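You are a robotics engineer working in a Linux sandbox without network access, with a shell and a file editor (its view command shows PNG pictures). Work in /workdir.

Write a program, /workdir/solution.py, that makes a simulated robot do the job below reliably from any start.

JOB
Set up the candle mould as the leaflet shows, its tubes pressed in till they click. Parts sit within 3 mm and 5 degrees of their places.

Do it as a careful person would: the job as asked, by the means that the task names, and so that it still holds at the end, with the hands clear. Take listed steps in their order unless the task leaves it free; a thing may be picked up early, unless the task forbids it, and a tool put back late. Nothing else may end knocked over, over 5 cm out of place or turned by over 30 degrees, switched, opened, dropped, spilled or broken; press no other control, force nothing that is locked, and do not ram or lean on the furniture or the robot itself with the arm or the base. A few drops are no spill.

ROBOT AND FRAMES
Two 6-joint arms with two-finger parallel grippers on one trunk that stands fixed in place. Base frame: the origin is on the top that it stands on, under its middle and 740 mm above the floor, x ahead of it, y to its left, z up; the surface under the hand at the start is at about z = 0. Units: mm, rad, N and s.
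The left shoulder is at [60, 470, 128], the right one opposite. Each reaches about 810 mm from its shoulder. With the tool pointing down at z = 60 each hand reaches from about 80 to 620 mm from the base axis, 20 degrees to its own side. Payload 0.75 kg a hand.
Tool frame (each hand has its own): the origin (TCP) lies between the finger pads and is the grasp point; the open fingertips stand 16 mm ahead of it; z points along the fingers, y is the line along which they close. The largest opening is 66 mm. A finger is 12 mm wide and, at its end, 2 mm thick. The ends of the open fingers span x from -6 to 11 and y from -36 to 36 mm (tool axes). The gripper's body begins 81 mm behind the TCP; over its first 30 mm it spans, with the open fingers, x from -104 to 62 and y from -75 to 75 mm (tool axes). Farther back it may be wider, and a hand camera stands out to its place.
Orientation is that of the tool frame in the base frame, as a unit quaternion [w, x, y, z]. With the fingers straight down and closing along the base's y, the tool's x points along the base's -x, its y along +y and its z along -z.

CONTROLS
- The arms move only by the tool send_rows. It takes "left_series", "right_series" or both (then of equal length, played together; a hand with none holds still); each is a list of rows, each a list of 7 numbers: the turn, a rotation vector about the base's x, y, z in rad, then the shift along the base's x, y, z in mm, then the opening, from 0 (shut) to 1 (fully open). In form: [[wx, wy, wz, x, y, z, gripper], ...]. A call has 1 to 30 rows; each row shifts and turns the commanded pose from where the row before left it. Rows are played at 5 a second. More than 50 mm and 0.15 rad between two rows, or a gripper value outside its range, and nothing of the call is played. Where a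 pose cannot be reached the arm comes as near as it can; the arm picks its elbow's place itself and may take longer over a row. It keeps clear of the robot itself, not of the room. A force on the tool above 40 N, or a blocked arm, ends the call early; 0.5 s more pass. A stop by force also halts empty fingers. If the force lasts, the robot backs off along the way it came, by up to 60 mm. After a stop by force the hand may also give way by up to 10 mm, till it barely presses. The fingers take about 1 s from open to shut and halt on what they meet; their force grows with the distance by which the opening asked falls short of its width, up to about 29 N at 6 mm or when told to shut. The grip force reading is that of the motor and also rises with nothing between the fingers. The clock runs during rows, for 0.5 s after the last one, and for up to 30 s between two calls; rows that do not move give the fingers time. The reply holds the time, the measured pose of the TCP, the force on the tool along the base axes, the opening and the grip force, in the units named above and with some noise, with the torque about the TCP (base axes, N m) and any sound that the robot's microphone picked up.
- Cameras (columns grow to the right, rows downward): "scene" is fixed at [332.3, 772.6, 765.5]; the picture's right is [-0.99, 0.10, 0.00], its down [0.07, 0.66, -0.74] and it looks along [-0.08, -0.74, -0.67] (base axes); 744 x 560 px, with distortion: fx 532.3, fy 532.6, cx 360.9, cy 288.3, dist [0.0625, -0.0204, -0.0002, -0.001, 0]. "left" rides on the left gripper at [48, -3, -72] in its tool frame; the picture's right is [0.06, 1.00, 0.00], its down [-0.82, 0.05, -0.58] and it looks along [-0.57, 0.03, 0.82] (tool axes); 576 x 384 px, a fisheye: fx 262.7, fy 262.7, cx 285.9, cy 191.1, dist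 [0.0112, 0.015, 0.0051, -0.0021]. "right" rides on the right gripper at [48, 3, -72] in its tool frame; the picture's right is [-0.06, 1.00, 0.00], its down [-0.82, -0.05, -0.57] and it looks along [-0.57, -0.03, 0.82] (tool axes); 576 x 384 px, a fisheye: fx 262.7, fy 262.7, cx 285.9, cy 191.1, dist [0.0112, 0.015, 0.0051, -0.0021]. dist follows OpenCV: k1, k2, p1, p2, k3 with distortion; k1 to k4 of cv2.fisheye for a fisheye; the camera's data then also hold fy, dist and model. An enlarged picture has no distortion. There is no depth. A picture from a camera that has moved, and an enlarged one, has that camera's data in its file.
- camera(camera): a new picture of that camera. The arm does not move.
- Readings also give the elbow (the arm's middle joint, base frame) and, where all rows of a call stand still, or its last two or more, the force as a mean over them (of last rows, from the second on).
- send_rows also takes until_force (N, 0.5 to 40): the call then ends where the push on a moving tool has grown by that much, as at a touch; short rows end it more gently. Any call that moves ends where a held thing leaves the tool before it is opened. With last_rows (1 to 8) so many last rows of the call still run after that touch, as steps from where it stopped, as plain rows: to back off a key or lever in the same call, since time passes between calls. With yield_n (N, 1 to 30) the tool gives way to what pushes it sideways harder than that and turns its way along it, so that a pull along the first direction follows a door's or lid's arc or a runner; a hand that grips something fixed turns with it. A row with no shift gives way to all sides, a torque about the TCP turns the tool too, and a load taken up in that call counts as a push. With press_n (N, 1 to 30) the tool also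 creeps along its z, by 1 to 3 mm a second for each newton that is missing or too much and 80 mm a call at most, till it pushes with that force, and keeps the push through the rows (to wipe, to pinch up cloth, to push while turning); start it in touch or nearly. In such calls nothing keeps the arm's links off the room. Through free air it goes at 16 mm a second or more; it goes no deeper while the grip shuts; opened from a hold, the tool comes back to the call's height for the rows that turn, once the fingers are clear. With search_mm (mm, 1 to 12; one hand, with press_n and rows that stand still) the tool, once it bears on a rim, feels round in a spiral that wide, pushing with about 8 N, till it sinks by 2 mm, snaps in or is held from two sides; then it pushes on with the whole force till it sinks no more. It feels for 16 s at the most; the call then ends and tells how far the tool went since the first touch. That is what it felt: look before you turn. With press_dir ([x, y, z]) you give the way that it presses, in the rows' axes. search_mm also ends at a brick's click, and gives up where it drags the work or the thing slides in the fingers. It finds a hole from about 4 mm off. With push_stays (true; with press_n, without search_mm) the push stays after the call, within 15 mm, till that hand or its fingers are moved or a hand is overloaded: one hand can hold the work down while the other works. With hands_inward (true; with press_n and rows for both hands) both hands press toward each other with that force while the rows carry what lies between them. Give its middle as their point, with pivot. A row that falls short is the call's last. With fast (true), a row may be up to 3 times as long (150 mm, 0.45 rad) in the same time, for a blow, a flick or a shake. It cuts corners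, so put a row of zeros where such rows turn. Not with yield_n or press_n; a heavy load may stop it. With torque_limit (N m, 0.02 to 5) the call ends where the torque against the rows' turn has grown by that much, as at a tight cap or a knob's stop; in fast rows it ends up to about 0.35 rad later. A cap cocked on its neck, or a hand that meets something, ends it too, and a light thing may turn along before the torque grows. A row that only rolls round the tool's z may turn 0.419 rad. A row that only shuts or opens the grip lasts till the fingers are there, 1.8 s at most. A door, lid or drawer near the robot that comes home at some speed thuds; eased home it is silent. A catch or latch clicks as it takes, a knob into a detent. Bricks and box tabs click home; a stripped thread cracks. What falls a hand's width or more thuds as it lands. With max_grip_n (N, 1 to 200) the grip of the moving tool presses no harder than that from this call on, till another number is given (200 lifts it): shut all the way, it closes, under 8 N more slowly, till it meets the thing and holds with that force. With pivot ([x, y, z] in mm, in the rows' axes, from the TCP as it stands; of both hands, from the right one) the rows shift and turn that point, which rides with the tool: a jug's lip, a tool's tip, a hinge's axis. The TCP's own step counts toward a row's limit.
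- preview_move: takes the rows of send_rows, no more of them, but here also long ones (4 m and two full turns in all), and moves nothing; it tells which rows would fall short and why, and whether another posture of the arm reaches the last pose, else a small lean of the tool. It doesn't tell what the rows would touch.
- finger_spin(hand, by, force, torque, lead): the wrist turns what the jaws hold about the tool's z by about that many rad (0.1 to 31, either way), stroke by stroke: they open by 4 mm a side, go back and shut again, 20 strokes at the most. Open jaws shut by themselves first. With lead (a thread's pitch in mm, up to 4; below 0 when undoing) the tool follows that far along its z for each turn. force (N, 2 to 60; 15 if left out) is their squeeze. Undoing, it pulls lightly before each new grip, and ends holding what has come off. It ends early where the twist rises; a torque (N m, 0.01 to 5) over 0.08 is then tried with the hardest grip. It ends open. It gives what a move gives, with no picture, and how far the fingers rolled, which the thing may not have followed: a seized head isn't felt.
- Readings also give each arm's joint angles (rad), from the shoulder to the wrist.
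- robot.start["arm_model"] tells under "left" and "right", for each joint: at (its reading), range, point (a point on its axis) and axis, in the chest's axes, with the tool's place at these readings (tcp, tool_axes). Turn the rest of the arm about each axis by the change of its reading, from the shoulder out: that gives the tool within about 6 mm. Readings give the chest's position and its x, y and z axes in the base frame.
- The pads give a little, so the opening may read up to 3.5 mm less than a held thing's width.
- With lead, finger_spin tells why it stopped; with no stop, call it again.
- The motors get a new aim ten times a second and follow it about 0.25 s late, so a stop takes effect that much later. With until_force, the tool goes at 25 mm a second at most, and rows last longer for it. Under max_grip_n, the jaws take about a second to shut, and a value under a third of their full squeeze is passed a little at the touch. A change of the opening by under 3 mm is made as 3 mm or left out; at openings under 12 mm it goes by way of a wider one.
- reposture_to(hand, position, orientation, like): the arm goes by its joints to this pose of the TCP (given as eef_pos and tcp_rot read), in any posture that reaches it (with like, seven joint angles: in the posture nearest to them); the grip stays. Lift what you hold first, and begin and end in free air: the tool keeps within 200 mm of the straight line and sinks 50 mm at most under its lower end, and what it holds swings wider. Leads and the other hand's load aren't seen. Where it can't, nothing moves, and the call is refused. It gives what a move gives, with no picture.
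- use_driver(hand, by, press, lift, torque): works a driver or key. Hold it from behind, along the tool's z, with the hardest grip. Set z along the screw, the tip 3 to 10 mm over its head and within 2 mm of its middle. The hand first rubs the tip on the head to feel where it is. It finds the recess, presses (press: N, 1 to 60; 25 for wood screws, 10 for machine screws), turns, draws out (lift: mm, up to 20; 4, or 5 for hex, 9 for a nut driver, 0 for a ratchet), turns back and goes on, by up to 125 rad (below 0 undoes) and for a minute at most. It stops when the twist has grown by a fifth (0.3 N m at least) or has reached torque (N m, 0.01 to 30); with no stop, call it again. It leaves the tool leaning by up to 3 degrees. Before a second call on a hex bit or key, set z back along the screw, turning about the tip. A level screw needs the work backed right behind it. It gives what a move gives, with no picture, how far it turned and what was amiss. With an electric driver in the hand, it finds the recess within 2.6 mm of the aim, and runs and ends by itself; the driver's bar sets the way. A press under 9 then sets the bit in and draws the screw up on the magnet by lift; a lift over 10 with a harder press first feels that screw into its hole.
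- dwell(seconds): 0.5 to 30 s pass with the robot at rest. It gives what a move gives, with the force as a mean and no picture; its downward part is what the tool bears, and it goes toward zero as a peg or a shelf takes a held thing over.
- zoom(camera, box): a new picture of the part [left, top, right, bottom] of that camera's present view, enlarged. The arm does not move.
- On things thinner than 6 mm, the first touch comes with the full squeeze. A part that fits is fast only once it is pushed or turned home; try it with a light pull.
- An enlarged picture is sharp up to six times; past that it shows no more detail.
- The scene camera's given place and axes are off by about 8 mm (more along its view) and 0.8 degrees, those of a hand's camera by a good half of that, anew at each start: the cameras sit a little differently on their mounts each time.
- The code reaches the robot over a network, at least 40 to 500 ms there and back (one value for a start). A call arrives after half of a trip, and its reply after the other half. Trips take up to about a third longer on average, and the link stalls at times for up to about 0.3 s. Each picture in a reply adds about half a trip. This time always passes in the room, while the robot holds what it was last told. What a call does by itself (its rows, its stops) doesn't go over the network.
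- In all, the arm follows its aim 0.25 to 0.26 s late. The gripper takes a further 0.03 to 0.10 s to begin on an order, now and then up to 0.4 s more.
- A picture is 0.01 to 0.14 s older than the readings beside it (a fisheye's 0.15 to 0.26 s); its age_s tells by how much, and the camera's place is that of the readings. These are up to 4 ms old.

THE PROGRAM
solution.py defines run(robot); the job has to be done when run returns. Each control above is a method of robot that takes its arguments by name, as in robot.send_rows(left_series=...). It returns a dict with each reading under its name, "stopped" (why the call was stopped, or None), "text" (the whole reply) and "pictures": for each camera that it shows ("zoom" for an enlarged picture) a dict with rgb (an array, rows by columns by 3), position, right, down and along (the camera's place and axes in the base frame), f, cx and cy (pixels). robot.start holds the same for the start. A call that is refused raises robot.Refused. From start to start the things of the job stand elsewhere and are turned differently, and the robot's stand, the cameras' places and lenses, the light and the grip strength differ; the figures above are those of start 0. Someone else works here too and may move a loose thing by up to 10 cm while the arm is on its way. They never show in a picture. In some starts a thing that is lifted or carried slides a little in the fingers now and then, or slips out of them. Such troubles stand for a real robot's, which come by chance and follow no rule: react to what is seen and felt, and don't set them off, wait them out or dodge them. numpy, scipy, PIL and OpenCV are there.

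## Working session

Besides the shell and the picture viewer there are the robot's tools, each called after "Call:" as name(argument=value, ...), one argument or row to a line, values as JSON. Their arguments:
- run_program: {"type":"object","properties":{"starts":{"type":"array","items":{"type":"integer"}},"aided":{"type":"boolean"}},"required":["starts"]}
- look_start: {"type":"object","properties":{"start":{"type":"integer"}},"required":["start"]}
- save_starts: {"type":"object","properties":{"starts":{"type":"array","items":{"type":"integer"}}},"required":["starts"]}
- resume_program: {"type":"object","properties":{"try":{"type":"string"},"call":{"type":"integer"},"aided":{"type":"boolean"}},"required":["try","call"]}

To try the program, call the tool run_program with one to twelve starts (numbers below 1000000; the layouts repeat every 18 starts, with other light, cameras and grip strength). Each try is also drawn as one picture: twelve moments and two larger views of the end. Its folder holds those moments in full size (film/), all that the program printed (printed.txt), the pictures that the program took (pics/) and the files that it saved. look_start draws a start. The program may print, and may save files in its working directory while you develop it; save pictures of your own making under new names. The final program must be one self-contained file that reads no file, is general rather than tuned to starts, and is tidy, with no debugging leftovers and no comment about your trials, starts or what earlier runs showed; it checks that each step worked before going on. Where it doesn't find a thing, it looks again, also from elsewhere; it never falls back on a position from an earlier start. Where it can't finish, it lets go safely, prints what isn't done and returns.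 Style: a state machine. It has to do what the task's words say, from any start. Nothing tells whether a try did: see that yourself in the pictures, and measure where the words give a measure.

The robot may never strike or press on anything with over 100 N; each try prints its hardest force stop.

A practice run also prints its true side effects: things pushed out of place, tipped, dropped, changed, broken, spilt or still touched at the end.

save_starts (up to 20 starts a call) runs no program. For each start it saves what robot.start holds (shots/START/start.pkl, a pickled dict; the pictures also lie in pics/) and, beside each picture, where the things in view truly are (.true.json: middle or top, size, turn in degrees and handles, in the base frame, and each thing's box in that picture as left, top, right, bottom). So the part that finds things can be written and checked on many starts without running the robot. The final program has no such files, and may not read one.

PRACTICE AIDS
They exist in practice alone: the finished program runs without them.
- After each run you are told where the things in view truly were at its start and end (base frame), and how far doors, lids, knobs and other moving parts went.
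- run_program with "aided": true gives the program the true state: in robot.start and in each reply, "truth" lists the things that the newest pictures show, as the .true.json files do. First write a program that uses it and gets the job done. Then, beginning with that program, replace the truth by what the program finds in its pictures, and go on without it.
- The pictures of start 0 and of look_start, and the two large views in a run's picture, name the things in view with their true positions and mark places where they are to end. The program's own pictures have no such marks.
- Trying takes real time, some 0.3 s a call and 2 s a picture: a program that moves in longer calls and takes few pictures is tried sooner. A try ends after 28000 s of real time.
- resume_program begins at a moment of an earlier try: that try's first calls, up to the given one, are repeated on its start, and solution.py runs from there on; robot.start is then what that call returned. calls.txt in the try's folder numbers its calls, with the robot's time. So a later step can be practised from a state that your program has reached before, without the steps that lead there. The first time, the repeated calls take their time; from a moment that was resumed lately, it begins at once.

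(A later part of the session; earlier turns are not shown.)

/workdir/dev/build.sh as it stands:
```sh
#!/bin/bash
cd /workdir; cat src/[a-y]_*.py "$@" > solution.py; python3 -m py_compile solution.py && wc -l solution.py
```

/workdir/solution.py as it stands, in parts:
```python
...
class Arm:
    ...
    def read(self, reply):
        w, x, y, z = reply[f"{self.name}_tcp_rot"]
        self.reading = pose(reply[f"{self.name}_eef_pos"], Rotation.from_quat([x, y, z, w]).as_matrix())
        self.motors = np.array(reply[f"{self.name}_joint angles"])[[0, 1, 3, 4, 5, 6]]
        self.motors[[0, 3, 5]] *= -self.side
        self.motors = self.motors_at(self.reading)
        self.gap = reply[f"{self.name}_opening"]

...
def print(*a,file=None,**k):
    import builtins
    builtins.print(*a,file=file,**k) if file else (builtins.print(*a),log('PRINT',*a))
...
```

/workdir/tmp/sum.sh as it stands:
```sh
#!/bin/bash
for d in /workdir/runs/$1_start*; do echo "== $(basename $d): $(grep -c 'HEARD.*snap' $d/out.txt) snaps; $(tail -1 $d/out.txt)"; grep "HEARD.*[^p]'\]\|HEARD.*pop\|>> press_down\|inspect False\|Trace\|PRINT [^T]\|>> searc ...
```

Call:
run_program(
  starts=[191,192,193,194,195,196,197,198,199,200],
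)

```text
start 191: the program ran to its end; ended at 812 s after 391 calls; force stops 0; side effects: none; picture: runs/042_start191/film.png
truly, at the start (base frame, mm): pouring pan middle [271.0, -362.0, 13.0], turned 150.0 degrees; wick bar middle [409.0, -190.0, 9.0], turned 62.0 degrees; wick pin middle [316.0, 352.0, 79.0], turned -79.0 degrees; wick pin middle [328.0, 293.0, 79.0], turned -79.0 degrees; wick pin middle [339.0, 234.0, 79.0], turned -79.0 degrees; mould tube middle [401.0, 8.0, 14.0], turned -105.0 degrees; mould tube middle [223.0, 121.0, 60.0], turned 147.0 degrees; mould tube middle [448.0, 142.0, 14.0], turned 154.0 degrees; pin block middle [327.0, 294.0, 25.0], turned -79.0 degrees; tube block middle [230.0, 270.0, 11.0], turned -90.0 degrees; leaflet middle [662.0, -68.0, 133.0], turned -90.0 degrees
truly, at the end (base frame, mm): pouring pan middle [260.0, 0.0, 147.0], turned -90.0 degrees; wick bar middle [261.0, 0.0, 158.0], turned 90.0 degrees; wick pin middle [260.0, 59.0, 111.0], turned -74.0 degrees; wick pin middle [261.0, 0.0, 111.0], turned -31.0 degrees; wick pin middle [261.0, -60.0, 111.0], turned -85.0 degrees; mould tube middle [260.0, -60.0, 80.0], turned 174.0 degrees; mould tube middle [260.0, 0.0, 80.0], turned 88.0 degrees; mould tube middle [260.0, 60.0, 80.0], turned 50.0 degrees; pin block middle [326.0, 294.0, 25.0], turned -79.0 degrees; tube block middle [230.0, 270.0, 11.0], turned -90.0 degrees
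take: stopped in row 5 (right hand): the held thing left the tool; the commanded pose is now the measured one
The candle mould is set up.

start 192: the program ran to its end; ended at 799 s after 394 calls; force stops 0; side effects: none; picture: runs/042_start192/film.png
truly, at the start (base frame, mm): pouring pan middle [161.0, -269.0, 13.0], turned -110.0 degrees; wick bar middle [365.0, -290.0, 9.0], turned 147.0 degrees; wick pin middle [401.0, 259.0, 79.0], turned -90.0 degrees; wick pin middle [401.0, 199.0, 79.0], turned -90.0 degrees; wick pin middle [401.0, 139.0, 79.0], turned -90.0 degrees; mould tube middle [329.0, 270.0, 14.0], turned -178.0 degrees; mould tube middle [478.0, 258.0, 14.0], turned 144.0 degrees; mould tube middle [118.0, 41.0, 14.0], turned 3.0 degrees; pin block middle [400.0, 200.0, 25.0], turned -90.0 degrees; tube block middle [280.0, 220.0, 11.0], turned -90.0 degrees; leaflet middle [658.0, 0.0, 133.0], turned -93.0 degrees
truly, at the end (base frame, mm): pouring pan middle [310.0, -49.0, 147.0], turned 90.0 degrees; wick bar middle [310.0, -49.0, 158.0], turned 91.0 degrees; wick pin middle [310.0, 11.0, 111.0], turned -58.0 degrees; wick pin middle [310.0, -48.0, 111.0], turned -59.0 degrees; wick pin middle [310.0, -108.0, 111.0], turned -89.0 degrees; mould tube middle [310.0, 10.0, 80.0], turned -29.0 degrees; mould tube middle [310.0, -50.0, 80.0], turned 1.0 degrees; mould tube middle [310.0, -110.0, 80.0], turned 180.0 degrees; tube block middle [280.0, 220.0, 11.0], turned -90.0 degrees; pin block middle [398.0, 201.0, 25.0], turned -90.0 degrees
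The candle mould is set up.

start 193: the program ran to its end; ended at 858 s after 410 calls; force stops 0; side effects: none; picture: runs/042_start193/film.png
truly, at the start (base frame, mm): pouring pan middle [125.0, -220.0, 13.0], turned -66.0 degrees; wick bar middle [366.0, -288.0, 9.0], turned -148.0 degrees; wick pin middle [370.0, 214.0, 79.0], turned -79.0 degrees; wick pin middle [381.0, 155.0, 79.0], turned -79.0 degrees; wick pin middle [392.0, 97.0, 79.0], turned -79.0 degrees; mould tube middle [510.0, 137.0, 14.0], turned -176.0 degrees; mould tube middle [117.0, 122.0, 14.0], turned 163.0 degrees; mould tube middle [375.0, 377.0, 14.0], turned 35.0 degrees; pin block middle [380.0, 156.0, 25.0], turned -79.0 degrees; tube block middle [280.0, 220.0, 11.0], turned -90.0 degrees; leaflet middle [671.0, -56.0, 133.0], turned -85.0 degrees
truly, at the end (base frame, mm): pouring pan middle [310.0, -50.0, 147.0], turned -89.0 degrees; wick bar middle [311.0, -49.0, 158.0], turned 90.0 degrees; wick pin middle [310.0, 10.0, 111.0], turned -44.0 degrees; wick pin middle [311.0, -50.0, 111.0], turned -43.0 degrees; wick pin middle [311.0, -109.0, 111.0], turned -100.0 degrees; mould tube middle [310.0, -110.0, 80.0], turned 73.0 degrees; mould tube middle [310.0, -50.0, 80.0], turned 102.0 degrees; mould tube middle [310.0, 10.0, 80.0], turned -156.0 degrees; tube block middle [280.0, 220.0, 11.0], turned -90.0 degrees; pin block middle [379.0, 156.0, 25.0], turned -79.0 degrees
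take: the tube is not under the hand
The candle mould is set up.

start 194: the program ran to its end; ended at 919 s after 414 calls; force stops 0; side effects: none; picture: runs/042_start194/film.png
truly, at the start (base frame, mm): pouring pan middle [161.0, -279.0, 13.0], turned -80.0 degrees; wick bar middle [359.0, -273.0, 9.0], turned 130.0 degrees; wick pin middle [383.0, 310.0, 79.0], turned -54.0 degrees; wick pin middle [418.0, 262.0, 79.0], turned -54.0 degrees; wick pin middle [453.0, 213.0, 79.0], turned -54.0 degrees; mould tube middle [418.0, 133.0, 14.0], turned 81.0 degrees; mould tube middle [186.0, 29.0, 14.0], turned -12.0 degrees; mould tube middle [243.0, 161.0, 14.0], turned 90.0 degrees; pin block middle [417.0, 261.0, 25.0], turned -54.0 degrees; tube block middle [230.0, 270.0, 11.0], turned -90.0 degrees; leaflet middle [632.0, -113.0, 133.0], turned -81.0 degrees
truly, at the end (base frame, mm): pouring pan middle [260.0, -1.0, 147.0], turned 90.0 degrees; wick bar middle [260.0, -2.0, 158.0], turned 90.0 degrees; wick pin middle [259.0, -2.0, 111.0], turned -134.0 degrees; wick pin middle [259.0, 58.0, 111.0], turned -132.0 degrees; wick pin middle [260.0, -61.0, 111.0], turned -65.0 degrees; mould tube middle [260.0, 60.0, 80.0], turned 57.0 degrees; mould tube middle [260.0, -60.0, 80.0], turned -179.0 degrees; mould tube middle [260.0, 0.0, 80.0], turned -166.0 degrees; pin block middle [417.0, 262.0, 25.0], turned -55.0 degrees; tube block middle [230.0, 270.0, 11.0], turned -90.0 degrees
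take: the pan is not under the hand
take: stopped in row 9 (right hand): the held thing left the tool; the commanded pose is now the measured one
The candle mould is set up.

start 195: the program ran to its end; ended at 712 s after 340 calls; force stops 0; side effects: none; picture: runs/042_start195/film.png
truly, at the start (base frame, mm): pouring pan middle [299.0, -337.0, 13.0], turned -135.0 degrees; wick bar middle [501.0, -132.0, 9.0], turned 170.0 degrees; wick pin middle [380.0, 145.0, 79.0], turned -71.0 degrees; wick pin middle [399.0, 88.0, 79.0], turned -71.0 degrees; wick pin middle [418.0, 31.0, 79.0], turned -71.0 degrees; mould tube middle [169.0, 277.0, 14.0], turned 18.0 degrees; mould tube middle [160.0, -3.0, 14.0], turned -58.0 degrees; mould tube middle [495.0, 344.0, 14.0], turned 124.0 degrees; pin block middle [397.0, 88.0, 25.0], turned -71.0 degrees; tube block middle [280.0, 220.0, 11.0], turned -90.0 degrees; leaflet middle [713.0, -126.0, 133.0], turned -89.0 degrees
truly, at the end (base frame, mm): pouring pan middle [310.0, -49.0, 147.0], turned 89.0 degrees; wick bar middle [310.0, -50.0, 158.0], turned -91.0 degrees; wick pin middle [311.0, 10.0, 111.0], turned -11.0 degrees; wick pin middle [310.0, -110.0, 111.0], turned -79.0 degrees; wick pin middle [310.0, -50.0, 111.0], turned -79.0 degrees; mould tube middle [310.0, -50.0, 80.0], turned 107.0 degrees; mould tube middle [310.0, -110.0, 80.0], turned 74.0 degrees; mould tube middle [310.0, 10.0, 80.0], turned 44.0 degrees; tube block middle [280.0, 220.0, 11.0], turned -90.0 degrees
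The candle mould is set up.

start 196: the program ran to its end; ended at 786 s after 417 calls; force stops 0; side effects: none; picture: runs/042_start196/film.png
truly, at the start (base frame, mm): pouring pan middle [331.0, 244.0, 13.0], turned 112.0 degrees; wick bar middle [-17.0, 169.0, 9.0], turned 10.0 degrees; wick pin middle [57.0, -302.0, 79.0], turned 106.0 degrees; wick pin middle [41.0, -245.0, 79.0], turned 106.0 degrees; wick pin middle [24.0, -187.0, 79.0], turned 106.0 degrees; mould tube middle [210.0, -83.0, 14.0], turned 156.0 degrees; mould tube middle [355.0, -257.0, 14.0], turned -87.0 degrees; mould tube middle [317.0, 32.0, 14.0], turned 105.0 degrees; tube block middle [170.0, -270.0, 11.0], turned 90.0 degrees; pin block middle [42.0, -245.0, 25.0], turned 106.0 degrees
truly, at the end (base frame, mm): pouring pan middle [141.0, 1.0, 147.0], turned 90.0 degrees; wick bar middle [141.0, 1.0, 158.0], turned -90.0 degrees; wick pin middle [142.0, 2.0, 111.0], turned 41.0 degrees; wick pin middle [141.0, -59.0, 111.0], turned 31.0 degrees; wick pin middle [141.0, 62.0, 111.0], turned 81.0 degrees; mould tube middle [140.0, -60.0, 80.0], turned -87.0 degrees; mould tube middle [140.0, 60.0, 80.0], turned -111.0 degrees; mould tube middle [140.0, 0.0, 80.0], turned -16.0 degrees; tube block middle [170.0, -270.0, 11.0], turned 90.0 degrees
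The candle mould is set up.

start 197: the program ran to its end; ended at 946 s after 416 calls; force stops 0; side effects: none; picture: runs/042_start197/film.png
truly, at the start (base frame, mm): pouring pan middle [190.0, -224.0, 13.0], turned 104.0 degrees; wick bar middle [432.0, -234.0, 9.0], turned -131.0 degrees; wick pin middle [470.0, 160.0, 79.0], turned -91.0 degrees; wick pin middle [469.0, 100.0, 79.0], turned -91.0 degrees; wick pin middle [468.0, 40.0, 79.0], turned -91.0 degrees; mould tube middle [401.0, 281.0, 14.0], turned 9.0 degrees; mould tube middle [209.0, 385.0, 14.0], turned -167.0 degrees; mould tube middle [382.0, -179.0, 14.0], turned 81.0 degrees; tube block middle [280.0, 220.0, 11.0], turned -90.0 degrees; pin block middle [468.0, 101.0, 25.0], turned -91.0 degrees; leaflet middle [666.0, 9.0, 133.0], turned -79.0 degrees
truly, at the end (base frame, mm): pouring pan middle [311.0, -50.0, 147.0], turned 90.0 degrees; wick bar middle [311.0, -51.0, 158.0], turned 90.0 degrees; wick pin middle [310.0, 9.0, 111.0], turned -178.0 degrees; wick pin middle [311.0, -110.0, 111.0], turned -75.0 degrees; wick pin middle [311.0, -52.0, 111.0], turned -83.0 degrees; mould tube middle [310.0, -50.0, 80.0], turned -12.0 degrees; mould tube middle [310.0, 10.0, 80.0], turned -15.0 degrees; mould tube middle [310.0, -110.0, 80.0], turned 179.0 degrees; tube block middle [280.0, 220.0, 11.0], turned -90.0 degrees
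The candle mould is set up.

start 198: the program ran to its end; ended at 847 s after 431 calls; force stops 0; side effects: none; picture: runs/042_start198/film.png
truly, at the start (base frame, mm): pouring pan middle [304.0, 391.0, 13.0], turned 9.0 degrees; wick bar middle [25.0, 196.0, 9.0], turned 128.0 degrees; wick pin middle [11.0, -237.0, 79.0], turned 95.0 degrees; wick pin middle [6.0, -178.0, 79.0], turned 95.0 degrees; wick pin middle [2.0, -118.0, 79.0], turned 95.0 degrees; mould tube middle [311.0, -255.0, 14.0], turned -22.0 degrees; mould tube middle [211.0, -273.0, 14.0], turned -178.0 degrees; mould tube middle [255.0, 132.0, 14.0], turned -169.0 degrees; tube block middle [299.0, -165.0, 11.0], turned 71.0 degrees; pin block middle [7.0, -178.0, 25.0], turned 94.0 degrees
truly, at the end (base frame, mm): pouring pan middle [190.0, 51.0, 147.0], turned -90.0 degrees; wick bar middle [189.0, 51.0, 158.0], turned 90.0 degrees; wick pin middle [189.0, -9.0, 111.0], turned 29.0 degrees; wick pin middle [189.0, 51.0, 111.0], turned 44.0 degrees; wick pin middle [188.0, 111.0, 111.0], turned 128.0 degrees; mould tube middle [190.0, 110.0, 80.0], turned -119.0 degrees; mould tube middle [190.0, 50.0, 80.0], turned -177.0 degrees; mould tube middle [190.0, -10.0, 80.0], turned -92.0 degrees; tube block middle [299.0, -165.0, 11.0], turned 71.0 degrees
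set_in: the arm does not get to its pose
The candle mould is set up.

start 199: the program ran to its end; ended at 909 s after 381 calls; force stops 0; side effects: none; picture: runs/042_start199/film.png
truly, at the start (base frame, mm): pouring pan middle [328.0, 230.0, 13.0], turned -2.0 degrees; wick bar middle [145.0, 138.0, 9.0], turned 15.0 degrees; wick pin middle [99.0, -309.0, 79.0], turned 90.0 degrees; wick pin middle [99.0, -249.0, 79.0], turned 90.0 degrees; wick pin middle [99.0, -189.0, 79.0], turned 90.0 degrees; mould tube middle [164.0, -308.0, 14.0], turned 7.0 degrees; mould tube middle [267.0, -430.0, 14.0], turned 89.0 degrees; mould tube middle [-34.0, -180.0, 14.0], turned -14.0 degrees; tube block middle [220.0, -270.0, 11.0], turned 90.0 degrees; pin block middle [100.0, -250.0, 25.0], turned 90.0 degrees
truly, at the end (base frame, mm): pouring pan middle [190.0, 0.0, 147.0], turned -89.0 degrees; wick bar middle [190.0, 0.0, 158.0], turned -89.0 degrees; wick pin middle [190.0, 0.0, 111.0], turned 19.0 degrees; wick pin middle [190.0, 59.0, 111.0], turned 86.0 degrees; wick pin middle [192.0, -60.0, 111.0], turned -179.0 degrees; mould tube middle [190.0, 0.0, 80.0], turned -90.0 degrees; mould tube middle [190.0, 60.0, 80.0], turned -103.0 degrees; mould tube middle [190.0, -60.0, 80.0], turned -137.0 degrees; tube block middle [220.0, -270.0, 11.0], turned 90.0 degrees; pin block middle [100.0, -250.0, 25.0], turned 90.0 degrees
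take: the tube is not under the hand
The candle mould is set up.

start 200: the program ran to its end; ended at 718 s after 351 calls; force stops 0; side effects: none; picture: runs/042_start200/film.png
truly, at the start (base frame, mm): pouring pan middle [193.0, -308.0, 13.0], turned 135.0 degrees; wick bar middle [438.0, -159.0, 9.0], turned -161.0 degrees; wick pin middle [536.0, 260.0, 79.0], turned -99.0 degrees; wick pin middle [526.0, 201.0, 79.0], turned -99.0 degrees; wick pin middle [517.0, 142.0, 79.0], turned -99.0 degrees; mould tube middle [418.0, 178.0, 14.0], turned -110.0 degrees; mould tube middle [281.0, 491.0, 14.0], turned 47.0 degrees; mould tube middle [381.0, 284.0, 14.0], turned 167.0 degrees; tube block middle [280.0, 320.0, 11.0], turned -90.0 degrees; pin block middle [525.0, 202.0, 25.0], turned -99.0 degrees; leaflet middle [700.0, 18.0, 133.0], turned -93.0 degrees
truly, at the end (base frame, mm): pouring pan middle [311.0, 50.0, 147.0], turned 90.0 degrees; wick bar middle [311.0, 49.0, 158.0], turned -90.0 degrees; wick pin middle [311.0, 49.0, 111.0], turned -62.0 degrees; wick pin middle [310.0, 108.0, 111.0], turned -67.0 degrees; wick pin middle [311.0, -11.0, 111.0], turned -65.0 degrees; mould tube middle [310.0, -10.0, 80.0], turned 60.0 degrees; mould tube middle [310.0, 50.0, 80.0], turned -13.0 degrees; mould tube middle [310.0, 110.0, 80.0], turned -12.0 degrees; tube block middle [280.0, 320.0, 11.0], turned -90.0 degrees; pin block middle [526.0, 202.0, 25.0], turned -99.0 degrees
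The candle mould is set up.
```

```bash
cd /workdir && tmp/sum.sh 042 150 | grep -v "HEARD \['heard: snap'\]"; grep -B26 -A32 "does not get to its pose" runs/042_start198/out.txt | cut -c1-150
```

```text
== 042_start191: 3 snaps; [391] END real 769 cpu 123 MB 228
[82] >> press_down 201s c0 
[240] PRINT take: stopped in row 5 (right hand): the held thing left the tool; the commanded pose is now the measured one
[247] >> search 536s c3 
== 042_start192: 3 snaps; [394] END real 708 cpu 101 MB 256
[88] >> press_down 232s c0 
[144] >> press_down 340s c1 
== 042_start193: 3 snaps; [410] END real 732 cpu 108 MB 253
[87] >> press_down 214s c0 
[117] PRINT take: the tube is not under the hand
[118] >> search 286s c1 
[154] >> press_down 361s c1 
[204] >> press_down 457s c2 
== 042_start194: 3 snaps; [414] END real 821 cpu 132 MB 244
[142] >> put_down 332s c2 
[192] PRINT take: the pan is not under the hand
[193] >> search 459s c3 
[243] PRINT take: stopped in row 9 (right hand): the held thing left the tool; the commanded pose is now the measured one
[250] >> search 576s c3 
== 042_start195: 3 snaps; [340] END real 695 cpu 107 MB 237
== 042_start196: 3 snaps; [417] END real 752 cpu 113 MB 254
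[83] >> press_down 191s c0 
[136] >> press_down 302s c1 
[192] >> press_down 402s c2 
== 042_start197: 3 snaps; [416] END real 798 cpu 110 MB 225
[147] >> put_down 379s c2 
== 042_start198: 3 snaps; [431] END real 766 cpu 109 MB 243
[115] >> press_down 263s c1 
[166] PRINT set_in: the arm does not get to its pose
[198] >> press_down 421s c2 
== 042_start199: 3 snaps; [381] END real 763 cpu 106 MB 247
[125] PRINT take: the tube is not under the hand
[126] >> search 320s c2 
[145] >> put_down 360s c2 
== 042_start200: 4 snaps; [351] END real 668 cpu 100 MB 222
[190]    HEARD ['heard: pop'] play ['follow', 'line', 'lower', 'lower', 'set_in']
[123]    settle 1.5 -> [0.5 0.2 0.1] [-0.1  0.1  0.2] 1
[127]    settle 2.4 -> [0.6 1.2 0.8] [ 0.1 -0.1 -0.1] 3
[129]    push 12 [ 0.1  0.  -0.   0.3  0.2 -1.1]  [0.37, -0.13, 11.55] 20.2 0.3 []
[130]    HEARD ['heard: snap'] play ['push', 'push', 'bear_down', 'press_down', 'g']
[130]    push 27 [ 0.4  0.2 -0.   0.3  0.8 -2.4]  [-0.99, 2.42, 16.96] 20.2 0.1 ['heard: snap']
[134] >> choose 302s c2 
[134] >> take 302s c2 ('right', 'tube', array([ 215., -272.,   18.]), 0.0, np.float64(17.8), np.float64(37.9))
[141]    fit57 measure tube 0.90 n232 m0.55 [-0.1 -0.   0.2  0.4  1.  -2.9]
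[143]    fit58 measure tube 0.93 n230 m0.57 [ 0.   0.   0.  -0.1 -0.1 -0. ]
[144]    settle 1.5 -> [ 0.1  0.6 -0.4] [ 0.3 -0.1 -0.1] 1
[146]    settle 1.2 -> [0.1 0.4 0.3] [-0.1  0.2  0. ] 1
[148] >> carry 333s c2 
[149]    fit59 measure_held tube 0.91 n210 m0.57 [ 0.1 -0.1 -0.5 -0.8  0.4 -0. ]
[150] >> set_in 342s c2 
[151]    fit60 measure_held tube 0.94 n210 m0.60 [-0.1 -0.   0.   0.  -0.1  0.1]
[151]    fit61 measure base 0.92 n232 m0.52 [ 0.2  0.2  0.1 -0.7  0.   2. ]
[154]    settle 2.1 -> [-0.3 -0.1  0.4] [-0.1  0.1 -0.1] 2
[155]    fit62 measure_held tube 0.93 n211 m0.60 [-0.  -0.   0.   0.  -0.1  0. ]
[155]    fit63 measure base 0.89 n240 m0.51 [ 0.2  0.1  0.  -0.2 -0.1  2.1]
[159]    settle 1.2 -> [0.6 1.5 1.1] [ 0.4  0.  -0.1] 3
[160]    fit64 measure_held tube 0.93 n211 m0.60 [-0.  -0.   0.   0.  -0.1  0. ]
[160]    fit65 measure base 0.87 n239 m0.50 [ 0.1  0.2  0.  -0.8 -0.1  1.7]
[164]    settle 1.5 -> [0.6 0.3 0.5] [ 0.1 -0.2  0.2] 3
[165]    fit66 measure_held tube 0.90 n211 m0.58 [-0.1 -0.   0.   0.  -0.1  0. ]
[165]    fit67 measure base 0.86 n236 m0.49 [ 0.1  0.2  0.1 -0.8 -0.4  1.8]
[165]    lined [ 0.  -0.3 -0.   0.6  0.5 21. ] [-0.9, -2.1, -1.7] 25.2 27.9 []
[166] PRINT set_in: the arm does not get to its pose
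[166] >> recover 366s c2 
[167] >> carry 368s c2 
[168]    fit68 measure_held tube 0.95 n217 m0.61 [-3.4 -0.3  0.   0.5 -5.3  0.3]
[169] >> set_in 371s c2 
[170]    fit69 measure_held tube 0.94 n216 m0.60 [-0.1  0.  -0.  -0.1 -0.1 -0. ]
[170]    fit70 measure base 0.88 n215 m0.51 [ 0.2  0.2  0.1 -0.9 -0.2  2.2]
[174]    settle 1.2 -> [0.  2.2 2.6] [ 0.3 -0.2 -0.1] 3
[175]    fit71 measure_held tube 0.93 n217 m0.60 [ 0.  -0.   0.  -0.   0.1 -0. ]
[175]    fit72 measure base 0.90 n213 m0.50 [ 0.2  0.3  0.  -1.2  0.   1.7]
[178]    settle 2.1 -> [ 0.2 -0.4 -0.1] [ 0.   0.1 -0.2] 2
[179]    fit73 measure_held tube 0.92 n216 m0.60 [-0.   0.  -0.  -0.  -0.1  0. ]
[179]    fit74 measure base 0.91 n196 m0.48 [ 0.1  0.4  0.1 -2.4  0.2  2. ]
[183]    settle 0.9 -> [ 0.7 -0.2  0.4] [ 0.  -0.1 -0.1] 3
[184]    fit75 measure_held tube 0.94 n216 m0.61 [ 0.  -0.   0.   0.1  0.  -0. ]
[184]    fit76 measure base 0.91 n208 m0.50 [ 0.2  0.3  0.1 -1.4  0.3  2.3]
[184]    lined [ 0.  -0.1  0.  -0.3 -0.2 20.7] [0.9, 0.4, 0.2] 25.2 27.4 []
[185]    settle 3.1 -> [-0.3  1.7  2.6] [-0.   0.1  0. ] 0
[185]    lowered True [-0.   0.1  0.  -0.4  1.7  2.6] [0.7, 1.4, -1.7] 25.2 28.3 []
[185] >> press 395s c2 
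[186]    push 14 [-0.1  0.1 -0.2  0.2  0.3  0. ]  [0.76, 0.56, 9.1] 25.2 28.0 []
[187]    push 24 [-0.2  0.2 -0.2 -0.4  0.1 -1.1]  [-0.15, -0.05, 14.02] 25.2 27.8 []
[188]    push 31 [-0.4  0.5 -0.2 -1.2 -0.9 -5.7]  [0.79, 2.05, 15.75] 25.2 27.9 []
[189] >> release 403s c2 
[192]    fit77 measure base 0.93 n238 m0.61 [ 0.1  0.2  0.1 -1.  -0.1  2.1]
[192]    fit78 inspect tube 0.96 n209 m0.62 [-0.1  0.  -0.   0.  -0.1  1.1]
[192]    fit79 inspect tube 0.97 n209 m0.63 [-0.2  0.  -0.   0.  -0.3  1.1]
[192]    inspect True tube 
[192] >> choose 407s c2 
[192] >> check 407s c2 
[196]    fit80 measure base 0.87 n483 m0.67 [ 0.   0.6 -0.   0.7  0.7  1.4]
[196]    fit81 inspect tube 0.91 n216 m0.69 [-0.1 -0.4 -0.   0.1  0.1  0.9]
[196]    fit82 inspect tube 0.90 n218 m0.70 [-0.3 -0.7 -0.   0.8 -0.2  1.2]
```

```bash
cd /workdir && cp -r src bak/src_042 && dev/build.sh && cp solution.py bak/solution_final.py && echo "-- file access / leftovers:" && grep -nE "open\(|pickle|sys\.|import os|truth|TODO|debug|start [0-9]|earlier run|trial" solution.py; echo "-- prints:"; grep -n "print(" solution.py; echo "-- unused names:"; python3 - <<'E'
import ast,re,collections
src=open('solution.py').read(); t=ast.parse(src)
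words=collections.Counter(re.findall(r'\w+',src))
names={n.name for n in ast.walk(t) if isinstance(n,(ast.FunctionDef,ast.ClassDef))}|{x.id for n in t.body if isinstance(n,ast.Assign) for tg in n.targets for x in ast.walk(tg) if isinstance(x,ast.Name)}
print([n for n in names if words[n]<2])
E
```

```text
2417 solution.py
-- file access / leftovers:
-- prints:
2190:                print(f"{state.__name__}: {trouble}")
2355:                print(f"check: the {kind} does not sit in its place")
2412:        print("Not done: " + ", ".join(undone) if undone else "The candle mould is set up.")
-- unused names:
[]
```

Call:
run_program(
  starts=[201,202,203,204,205,206,207,208,209,210],
)

```text
start 201: the program ran to its end; ended at 962 s after 506 calls; force stops 0; side effects: none; picture: runs/043_start201/film.png
truly, at the start (base frame, mm): pouring pan middle [283.0, -318.0, 13.0], turned 135.0 degrees; wick bar middle [170.0, -18.0, 9.0], turned 100.0 degrees; wick pin middle [517.0, 226.0, 79.0], turned -119.0 degrees; wick pin middle [487.0, 174.0, 79.0], turned -119.0 degrees; wick pin middle [458.0, 122.0, 79.0], turned -119.0 degrees; mould tube middle [527.0, 340.0, 14.0], turned 25.0 degrees; mould tube middle [149.0, 165.0, 14.0], turned 32.0 degrees; mould tube middle [280.0, 378.0, 14.0], turned 95.0 degrees; tube block middle [280.0, 220.0, 11.0], turned -90.0 degrees; pin block middle [487.0, 175.0, 25.0], turned -119.0 degrees; leaflet middle [691.0, -141.0, 133.0], turned -89.0 degrees
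truly, at the end (base frame, mm): pouring pan middle [311.0, -50.0, 147.0], turned 90.0 degrees; wick bar middle [310.0, -49.0, 158.0], turned 89.0 degrees; wick pin middle [310.0, -50.0, 111.0], turned -104.0 degrees; wick pin middle [311.0, 10.0, 111.0], turned -114.0 degrees; wick pin middle [310.0, -110.0, 111.0], turned -105.0 degrees; mould tube middle [310.0, 10.0, 80.0], turned -86.0 degrees; mould tube middle [310.0, -110.0, 80.0], turned -145.0 degrees; mould tube middle [310.0, -50.0, 80.0], turned -28.0 degrees; tube block middle [280.0, 220.0, 11.0], turned -90.0 degrees; pin block middle [487.0, 175.0, 25.0], turned -120.0 degrees
take: stopped in row 7 (right hand): the held thing left the tool; the commanded pose is now the measured one
carry: stopped in row 5 (left hand): the held thing left the tool; the commanded pose is now the measured one
take: the bar is not under the hand
The candle mould is set up.

start 202: the program ran to its end; ended at 833 s after 400 calls; force stops 0; side effects: none; picture: runs/043_start202/film.png
truly, at the start (base frame, mm): pouring pan middle [198.0, -256.0, 13.0], turned 122.0 degrees; wick bar middle [387.0, -409.0, 9.0], turned 123.0 degrees; wick pin middle [387.0, 245.0, 79.0], turned -102.0 degrees; wick pin middle [374.0, 186.0, 79.0], turned -102.0 degrees; wick pin middle [362.0, 127.0, 79.0], turned -102.0 degrees; mould tube middle [148.0, -31.0, 14.0], turned -66.0 degrees; mould tube middle [253.0, 402.0, 14.0], turned 21.0 degrees; mould tube middle [243.0, -46.0, 14.0], turned -10.0 degrees; pin block middle [373.0, 187.0, 25.0], turned -102.0 degrees; tube block middle [280.0, 220.0, 11.0], turned -90.0 degrees; leaflet middle [568.0, -71.0, 133.0], turned -98.0 degrees
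truly, at the end (base frame, mm): pouring pan middle [310.0, -50.0, 147.0], turned 90.0 degrees; wick bar middle [310.0, -49.0, 158.0], turned 90.0 degrees; wick pin middle [310.0, 10.0, 111.0], turned -84.0 degrees; wick pin middle [311.0, -49.0, 111.0], turned -50.0 degrees; wick pin middle [311.0, -109.0, 111.0], turned -47.0 degrees; mould tube middle [310.0, 10.0, 80.0], turned 40.0 degrees; mould tube middle [310.0, -50.0, 80.0], turned 73.0 degrees; mould tube middle [310.0, -110.0, 80.0], turned -179.0 degrees; tube block middle [280.0, 220.0, 11.0], turned -90.0 degrees; pin block middle [373.0, 186.0, 25.0], turned -102.0 degrees
carry: stopped in row 8 (right hand): the held thing left the tool; the commanded pose is now the measured one
take: stopped in row 6 (right hand): the held thing left the tool; the commanded pose is now the measured one
The candle mould is set up.

start 203: the program ran to its end; ended at 865 s after 423 calls; force stops 0; side effects: none; picture: runs/043_start203/film.png
truly, at the start (base frame, mm): pouring pan middle [492.0, -353.0, 13.0], turned 157.0 degrees; wick bar middle [391.0, -218.0, 9.0], turned 167.0 degrees; wick pin middle [359.0, 306.0, 79.0], turned -67.0 degrees; wick pin middle [383.0, 251.0, 79.0], turned -67.0 degrees; wick pin middle [407.0, 196.0, 79.0], turned -67.0 degrees; mould tube middle [325.0, 101.0, 14.0], turned -83.0 degrees; mould tube middle [164.0, -2.0, 14.0], turned -53.0 degrees; mould tube middle [185.0, 186.0, 14.0], turned 163.0 degrees; tube block middle [280.0, 220.0, 11.0], turned -90.0 degrees; pin block middle [381.0, 251.0, 25.0], turned -67.0 degrees; leaflet middle [667.0, -29.0, 133.0], turned -77.0 degrees
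truly, at the end (base frame, mm): pouring pan middle [311.0, -50.0, 147.0], turned 90.0 degrees; wick bar middle [311.0, -49.0, 158.0], turned 90.0 degrees; wick pin middle [312.0, -49.0, 111.0], turned -59.0 degrees; wick pin middle [311.0, 11.0, 111.0], turned 175.0 degrees; wick pin middle [312.0, -110.0, 111.0], turned -101.0 degrees; mould tube middle [310.0, -110.0, 80.0], turned -105.0 degrees; mould tube middle [310.0, 10.0, 80.0], turned 144.0 degrees; mould tube middle [310.0, -50.0, 80.0], turned 93.0 degrees; pin block middle [382.0, 254.0, 25.0], turned -66.0 degrees; tube block middle [280.0, 220.0, 11.0], turned -90.0 degrees
carry: stopped in row 6 (right hand): the held thing left the tool; the commanded pose is now the measured one
take: the tube is not under the hand
take: stopped in row 7 (right hand): the held thing left the tool; the commanded pose is now the measured one
The candle mould is set up.

start 204: the program ran to its end; ended at 691 s after 337 calls; force stops 0; side effects: none; picture: runs/043_start204/film.png
truly, at the start (base frame, mm): pouring pan middle [152.0, -255.0, 13.0], turned -11.0 degrees; wick bar middle [334.0, -180.0, 9.0], turned 130.0 degrees; wick pin middle [424.0, 238.0, 79.0], turned -81.0 degrees; wick pin middle [434.0, 179.0, 79.0], turned -81.0 degrees; wick pin middle [443.0, 120.0, 79.0], turned -81.0 degrees; mould tube middle [246.0, 104.0, 60.0], turned 52.0 degrees; mould tube middle [214.0, 35.0, 14.0], turned -35.0 degrees; mould tube middle [214.0, -71.0, 14.0], turned -3.0 degrees; pin block middle [432.0, 179.0, 25.0], turned -81.0 degrees; tube block middle [280.0, 320.0, 11.0], turned -90.0 degrees; leaflet middle [669.0, 21.0, 133.0], turned -85.0 degrees
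truly, at the end (base frame, mm): pouring pan middle [310.0, 49.0, 147.0], turned -90.0 degrees; wick bar middle [310.0, 49.0, 158.0], turned 90.0 degrees; wick pin middle [309.0, 108.0, 111.0], turned -38.0 degrees; wick pin middle [310.0, 49.0, 111.0], turned -43.0 degrees; wick pin middle [309.0, -11.0, 111.0], turned -80.0 degrees; mould tube middle [310.0, 50.0, 80.0], turned -19.0 degrees; mould tube middle [310.0, 110.0, 80.0], turned 0.0 degrees; mould tube middle [310.0, -10.0, 80.0], turned -151.0 degrees; tube block middle [280.0, 320.0, 11.0], turned -90.0 degrees; pin block middle [433.0, 179.0, 25.0], turned -81.0 degrees
set_in: the bar has shifted in the fingers
The candle mould is set up.

start 205: the program ran to its end; ended at 652 s after 330 calls; force stops 0; side effects: none; picture: runs/043_start205/film.png
truly, at the start (base frame, mm): pouring pan middle [183.0, -248.0, 13.0], turned -74.0 degrees; wick bar middle [156.0, 9.0, 9.0], turned -23.0 degrees; wick pin middle [509.0, 315.0, 79.0], turned -113.0 degrees; wick pin middle [485.0, 260.0, 79.0], turned -113.0 degrees; wick pin middle [462.0, 205.0, 79.0], turned -113.0 degrees; mould tube middle [369.0, 496.0, 14.0], turned 141.0 degrees; mould tube middle [300.0, 187.0, 14.0], turned 94.0 degrees; mould tube middle [129.0, 315.0, 14.0], turned -52.0 degrees; tube block middle [280.0, 320.0, 11.0], turned -90.0 degrees; pin block middle [484.0, 261.0, 25.0], turned -113.0 degrees; leaflet middle [693.0, -52.0, 133.0], turned -95.0 degrees
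truly, at the end (base frame, mm): pouring pan middle [310.0, 49.0, 147.0], turned 91.0 degrees; wick bar middle [311.0, 48.0, 158.0], turned -89.0 degrees; wick pin middle [310.0, 108.0, 111.0], turned -102.0 degrees; wick pin middle [311.0, 48.0, 111.0], turned -102.0 degrees; wick pin middle [312.0, -11.0, 111.0], turned 14.0 degrees; mould tube middle [310.0, 50.0, 80.0], turned -13.0 degrees; mould tube middle [310.0, -10.0, 80.0], turned -44.0 degrees; mould tube middle [310.0, 110.0, 80.0], turned -13.0 degrees; tube block middle [280.0, 320.0, 11.0], turned -90.0 degrees; pin block middle [484.0, 261.0, 25.0], turned -112.0 degrees
The candle mould is set up.

start 206: the program ran to its end; ended at 837 s after 411 calls; force stops 0; side effects: none; picture: runs/043_start206/film.png
truly, at the start (base frame, mm): pouring pan middle [332.0, -291.0, 13.0], turned 103.0 degrees; wick bar middle [122.0, -112.0, 9.0], turned -113.0 degrees; wick pin middle [359.0, 254.0, 79.0], turned -91.0 degrees; wick pin middle [358.0, 194.0, 79.0], turned -91.0 degrees; wick pin middle [358.0, 134.0, 79.0], turned -91.0 degrees; mould tube middle [181.0, 41.0, 14.0], turned -122.0 degrees; mould tube middle [468.0, 39.0, 14.0], turned -91.0 degrees; mould tube middle [481.0, 272.0, 14.0], turned -129.0 degrees; pin block middle [357.0, 195.0, 25.0], turned -91.0 degrees; tube block middle [280.0, 220.0, 11.0], turned -90.0 degrees; leaflet middle [677.0, 26.0, 133.0], turned -92.0 degrees
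truly, at the end (base frame, mm): pouring pan middle [310.0, -51.0, 147.0], turned 90.0 degrees; wick bar middle [311.0, -50.0, 158.0], turned 90.0 degrees; wick pin middle [311.0, 10.0, 111.0], turned -60.0 degrees; wick pin middle [311.0, -50.0, 111.0], turned -45.0 degrees; wick pin middle [311.0, -111.0, 111.0], turned -37.0 degrees; mould tube middle [310.0, 10.0, 80.0], turned 60.0 degrees; mould tube middle [310.0, -110.0, 80.0], turned -28.0 degrees; mould tube middle [310.0, -50.0, 80.0], turned 73.0 degrees; tube block middle [280.0, 220.0, 11.0], turned -90.0 degrees; pin block middle [357.0, 195.0, 25.0], turned -91.0 degrees
The candle mould is set up.

start 207: the program ran to its end; ended at 760 s after 356 calls; force stops 0; side effects: none; picture: runs/043_start207/film.png
truly, at the start (base frame, mm): pouring pan middle [165.0, -116.0, 13.0], turned 78.0 degrees; wick bar middle [303.0, -361.0, 9.0], turned 17.0 degrees; wick pin middle [522.0, 175.0, 79.0], turned -118.0 degrees; wick pin middle [494.0, 122.0, 79.0], turned -118.0 degrees; wick pin middle [465.0, 69.0, 79.0], turned -118.0 degrees; mould tube middle [160.0, 140.0, 14.0], turned 169.0 degrees; mould tube middle [231.0, 47.0, 14.0], turned -50.0 degrees; mould tube middle [369.0, 174.0, 14.0], turned 163.0 degrees; tube block middle [280.0, 220.0, 11.0], turned -90.0 degrees; pin block middle [493.0, 123.0, 25.0], turned -118.0 degrees; leaflet middle [711.0, -124.0, 133.0], turned -91.0 degrees
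truly, at the end (base frame, mm): pouring pan middle [310.0, -51.0, 147.0], turned -90.0 degrees; wick bar middle [311.0, -51.0, 158.0], turned -90.0 degrees; wick pin middle [311.0, -52.0, 111.0], turned 153.0 degrees; wick pin middle [311.0, 8.0, 111.0], turned 156.0 degrees; wick pin middle [311.0, -111.0, 111.0], turned -113.0 degrees; mould tube middle [310.0, 10.0, 80.0], turned -14.0 degrees; mould tube middle [310.0, -110.0, 80.0], turned 180.0 degrees; mould tube middle [310.0, -50.0, 80.0], turned -15.0 degrees; tube block middle [280.0, 220.0, 11.0], turned -90.0 degrees
The candle mould is set up.

start 208: the program ran to its end; ended at 701 s after 362 calls; force stops 0; side effects: none; picture: runs/043_start208/film.png
truly, at the start (base frame, mm): pouring pan middle [47.0, -281.0, 13.0], turned -1.0 degrees; wick bar middle [343.0, -187.0, 9.0], turned 110.0 degrees; wick pin middle [296.0, 208.0, 79.0], turned -79.0 degrees; wick pin middle [308.0, 149.0, 79.0], turned -79.0 degrees; wick pin middle [320.0, 90.0, 79.0], turned -79.0 degrees; mould tube middle [66.0, 152.0, 14.0], turned 167.0 degrees; mould tube middle [179.0, 339.0, 14.0], turned -118.0 degrees; mould tube middle [311.0, -20.0, 14.0], turned -157.0 degrees; pin block middle [306.0, 149.0, 25.0], turned -79.0 degrees; tube block middle [180.0, 220.0, 11.0], turned -90.0 degrees; leaflet middle [543.0, -115.0, 133.0], turned -91.0 degrees
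truly, at the end (base frame, mm): pouring pan middle [210.0, -49.0, 147.0], turned 90.0 degrees; wick bar middle [211.0, -48.0, 158.0], turned 90.0 degrees; wick pin middle [210.0, 12.0, 111.0], turned -156.0 degrees; wick pin middle [210.0, -48.0, 111.0], turned -95.0 degrees; wick pin middle [211.0, -107.0, 111.0], turned -99.0 degrees; mould tube middle [210.0, 10.0, 80.0], turned 53.0 degrees; mould tube middle [210.0, -110.0, 80.0], turned 91.0 degrees; mould tube middle [210.0, -50.0, 80.0], turned 51.0 degrees; tube block middle [180.0, 220.0, 11.0], turned -90.0 degrees; pin block middle [307.0, 149.0, 25.0], turned -79.0 degrees
The candle mould is set up.

start 209: the program ran to its end; ended at 814 s after 431 calls; force stops 0; side effects: none; picture: runs/043_start209/film.png
truly, at the start (base frame, mm): pouring pan middle [272.0, -362.0, 13.0], turned 150.0 degrees; wick bar middle [409.0, -190.0, 9.0], turned 62.0 degrees; wick pin middle [316.0, 352.0, 79.0], turned -79.0 degrees; wick pin middle [328.0, 293.0, 79.0], turned -79.0 degrees; wick pin middle [339.0, 235.0, 79.0], turned -79.0 degrees; mould tube middle [401.0, 8.0, 14.0], turned -105.0 degrees; mould tube middle [223.0, 121.0, 60.0], turned 147.0 degrees; mould tube middle [448.0, 142.0, 14.0], turned 154.0 degrees; pin block middle [326.0, 294.0, 25.0], turned -79.0 degrees; tube block middle [230.0, 270.0, 11.0], turned -90.0 degrees; leaflet middle [662.0, -68.0, 133.0], turned -90.0 degrees
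truly, at the end (base frame, mm): pouring pan middle [260.0, 0.0, 147.0], turned 90.0 degrees; wick bar middle [259.0, 0.0, 158.0], turned 90.0 degrees; wick pin middle [259.0, 0.0, 111.0], turned -84.0 degrees; wick pin middle [259.0, 61.0, 111.0], turned -35.0 degrees; wick pin middle [259.0, -60.0, 111.0], turned -100.0 degrees; mould tube middle [260.0, -60.0, 80.0], turned -41.0 degrees; mould tube middle [260.0, 0.0, 80.0], turned 144.0 degrees; mould tube middle [260.0, 60.0, 80.0], turned -61.0 degrees; pin block middle [326.0, 294.0, 25.0], turned -79.0 degrees; tube block middle [230.0, 270.0, 11.0], turned -90.0 degrees
take: the tube has been moved
The candle mould is set up.

start 210: the program ran to its end; ended at 808 s after 390 calls; force stops 0; side effects: none; picture: runs/043_start210/film.png
truly, at the start (base frame, mm): pouring pan middle [161.0, -269.0, 13.0], turned -110.0 degrees; wick bar middle [365.0, -290.0, 9.0], turned 147.0 degrees; wick pin middle [401.0, 259.0, 79.0], turned -90.0 degrees; wick pin middle [401.0, 199.0, 79.0], turned -90.0 degrees; wick pin middle [401.0, 139.0, 79.0], turned -90.0 degrees; mould tube middle [329.0, 270.0, 14.0], turned -178.0 degrees; mould tube middle [478.0, 258.0, 14.0], turned 144.0 degrees; mould tube middle [118.0, 41.0, 14.0], turned 3.0 degrees; tube block middle [280.0, 220.0, 11.0], turned -90.0 degrees; pin block middle [400.0, 200.0, 25.0], turned -90.0 degrees; leaflet middle [658.0, 0.0, 133.0], turned -93.0 degrees
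truly, at the end (base frame, mm): pouring pan middle [310.0, -50.0, 147.0], turned 90.0 degrees; wick bar middle [311.0, -50.0, 158.0], turned -90.0 degrees; wick pin middle [311.0, -49.0, 111.0], turned -60.0 degrees; wick pin middle [310.0, 10.0, 111.0], turned -52.0 degrees; wick pin middle [311.0, -109.0, 111.0], turned -105.0 degrees; mould tube middle [310.0, 10.0, 80.0], turned -28.0 degrees; mould tube middle [310.0, -50.0, 80.0], turned -1.0 degrees; mould tube middle [310.0, -110.0, 80.0], turned -178.0 degrees; tube block middle [280.0, 220.0, 11.0], turned -90.0 degrees; pin block middle [400.0, 199.0, 25.0], turned -90.0 degrees
The candle mould is set up.
```

```bash
cd /workdir; ls; ls runs | tail -12; wc -l src/*.py; cat dev/build.sh; cat tmp/sum.sh
```

```text
__pycache__
bak
dev
pics
runs
shots
solution.py
src
start0
tmp
042_start199
042_start200
043_start201
043_start202
043_start203
043_start204
043_start205
043_start206
043_start207
043_start208
043_start209
043_start210
    97 src/a_geom.py
   165 src/b_shape.py
   169 src/c_parts.py
   234 src/d_view.py
   292 src/e_arm.py
   161 src/f_room.py
   275 src/g_find.py
   100 src/h_calib.py
   250 src/i_plan.py
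   209 src/j_scout.py
   211 src/k_hands.py
   254 src/m_job.py
  2417 total
#!/bin/bash
cd /workdir; cat src/[a-y]_*.py "$@" > solution.py; python3 -m py_compile solution.py && wc -l solution.py
#!/bin/bash
for d in /workdir/runs/$1_start*; do echo "== $(basename $d): $(grep -c 'HEARD.*snap' $d/out.txt) snaps; $(tail -1 $d/out.txt)"; grep "HEARD.*[^p]'\]\|HEARD.*pop\|>> press_down\|inspect False\|Trace\|PRINT [^T]\|>> search\|>> put_down\|lowered False" $d/out.txt | cut -c1-${2:-140}; done
```

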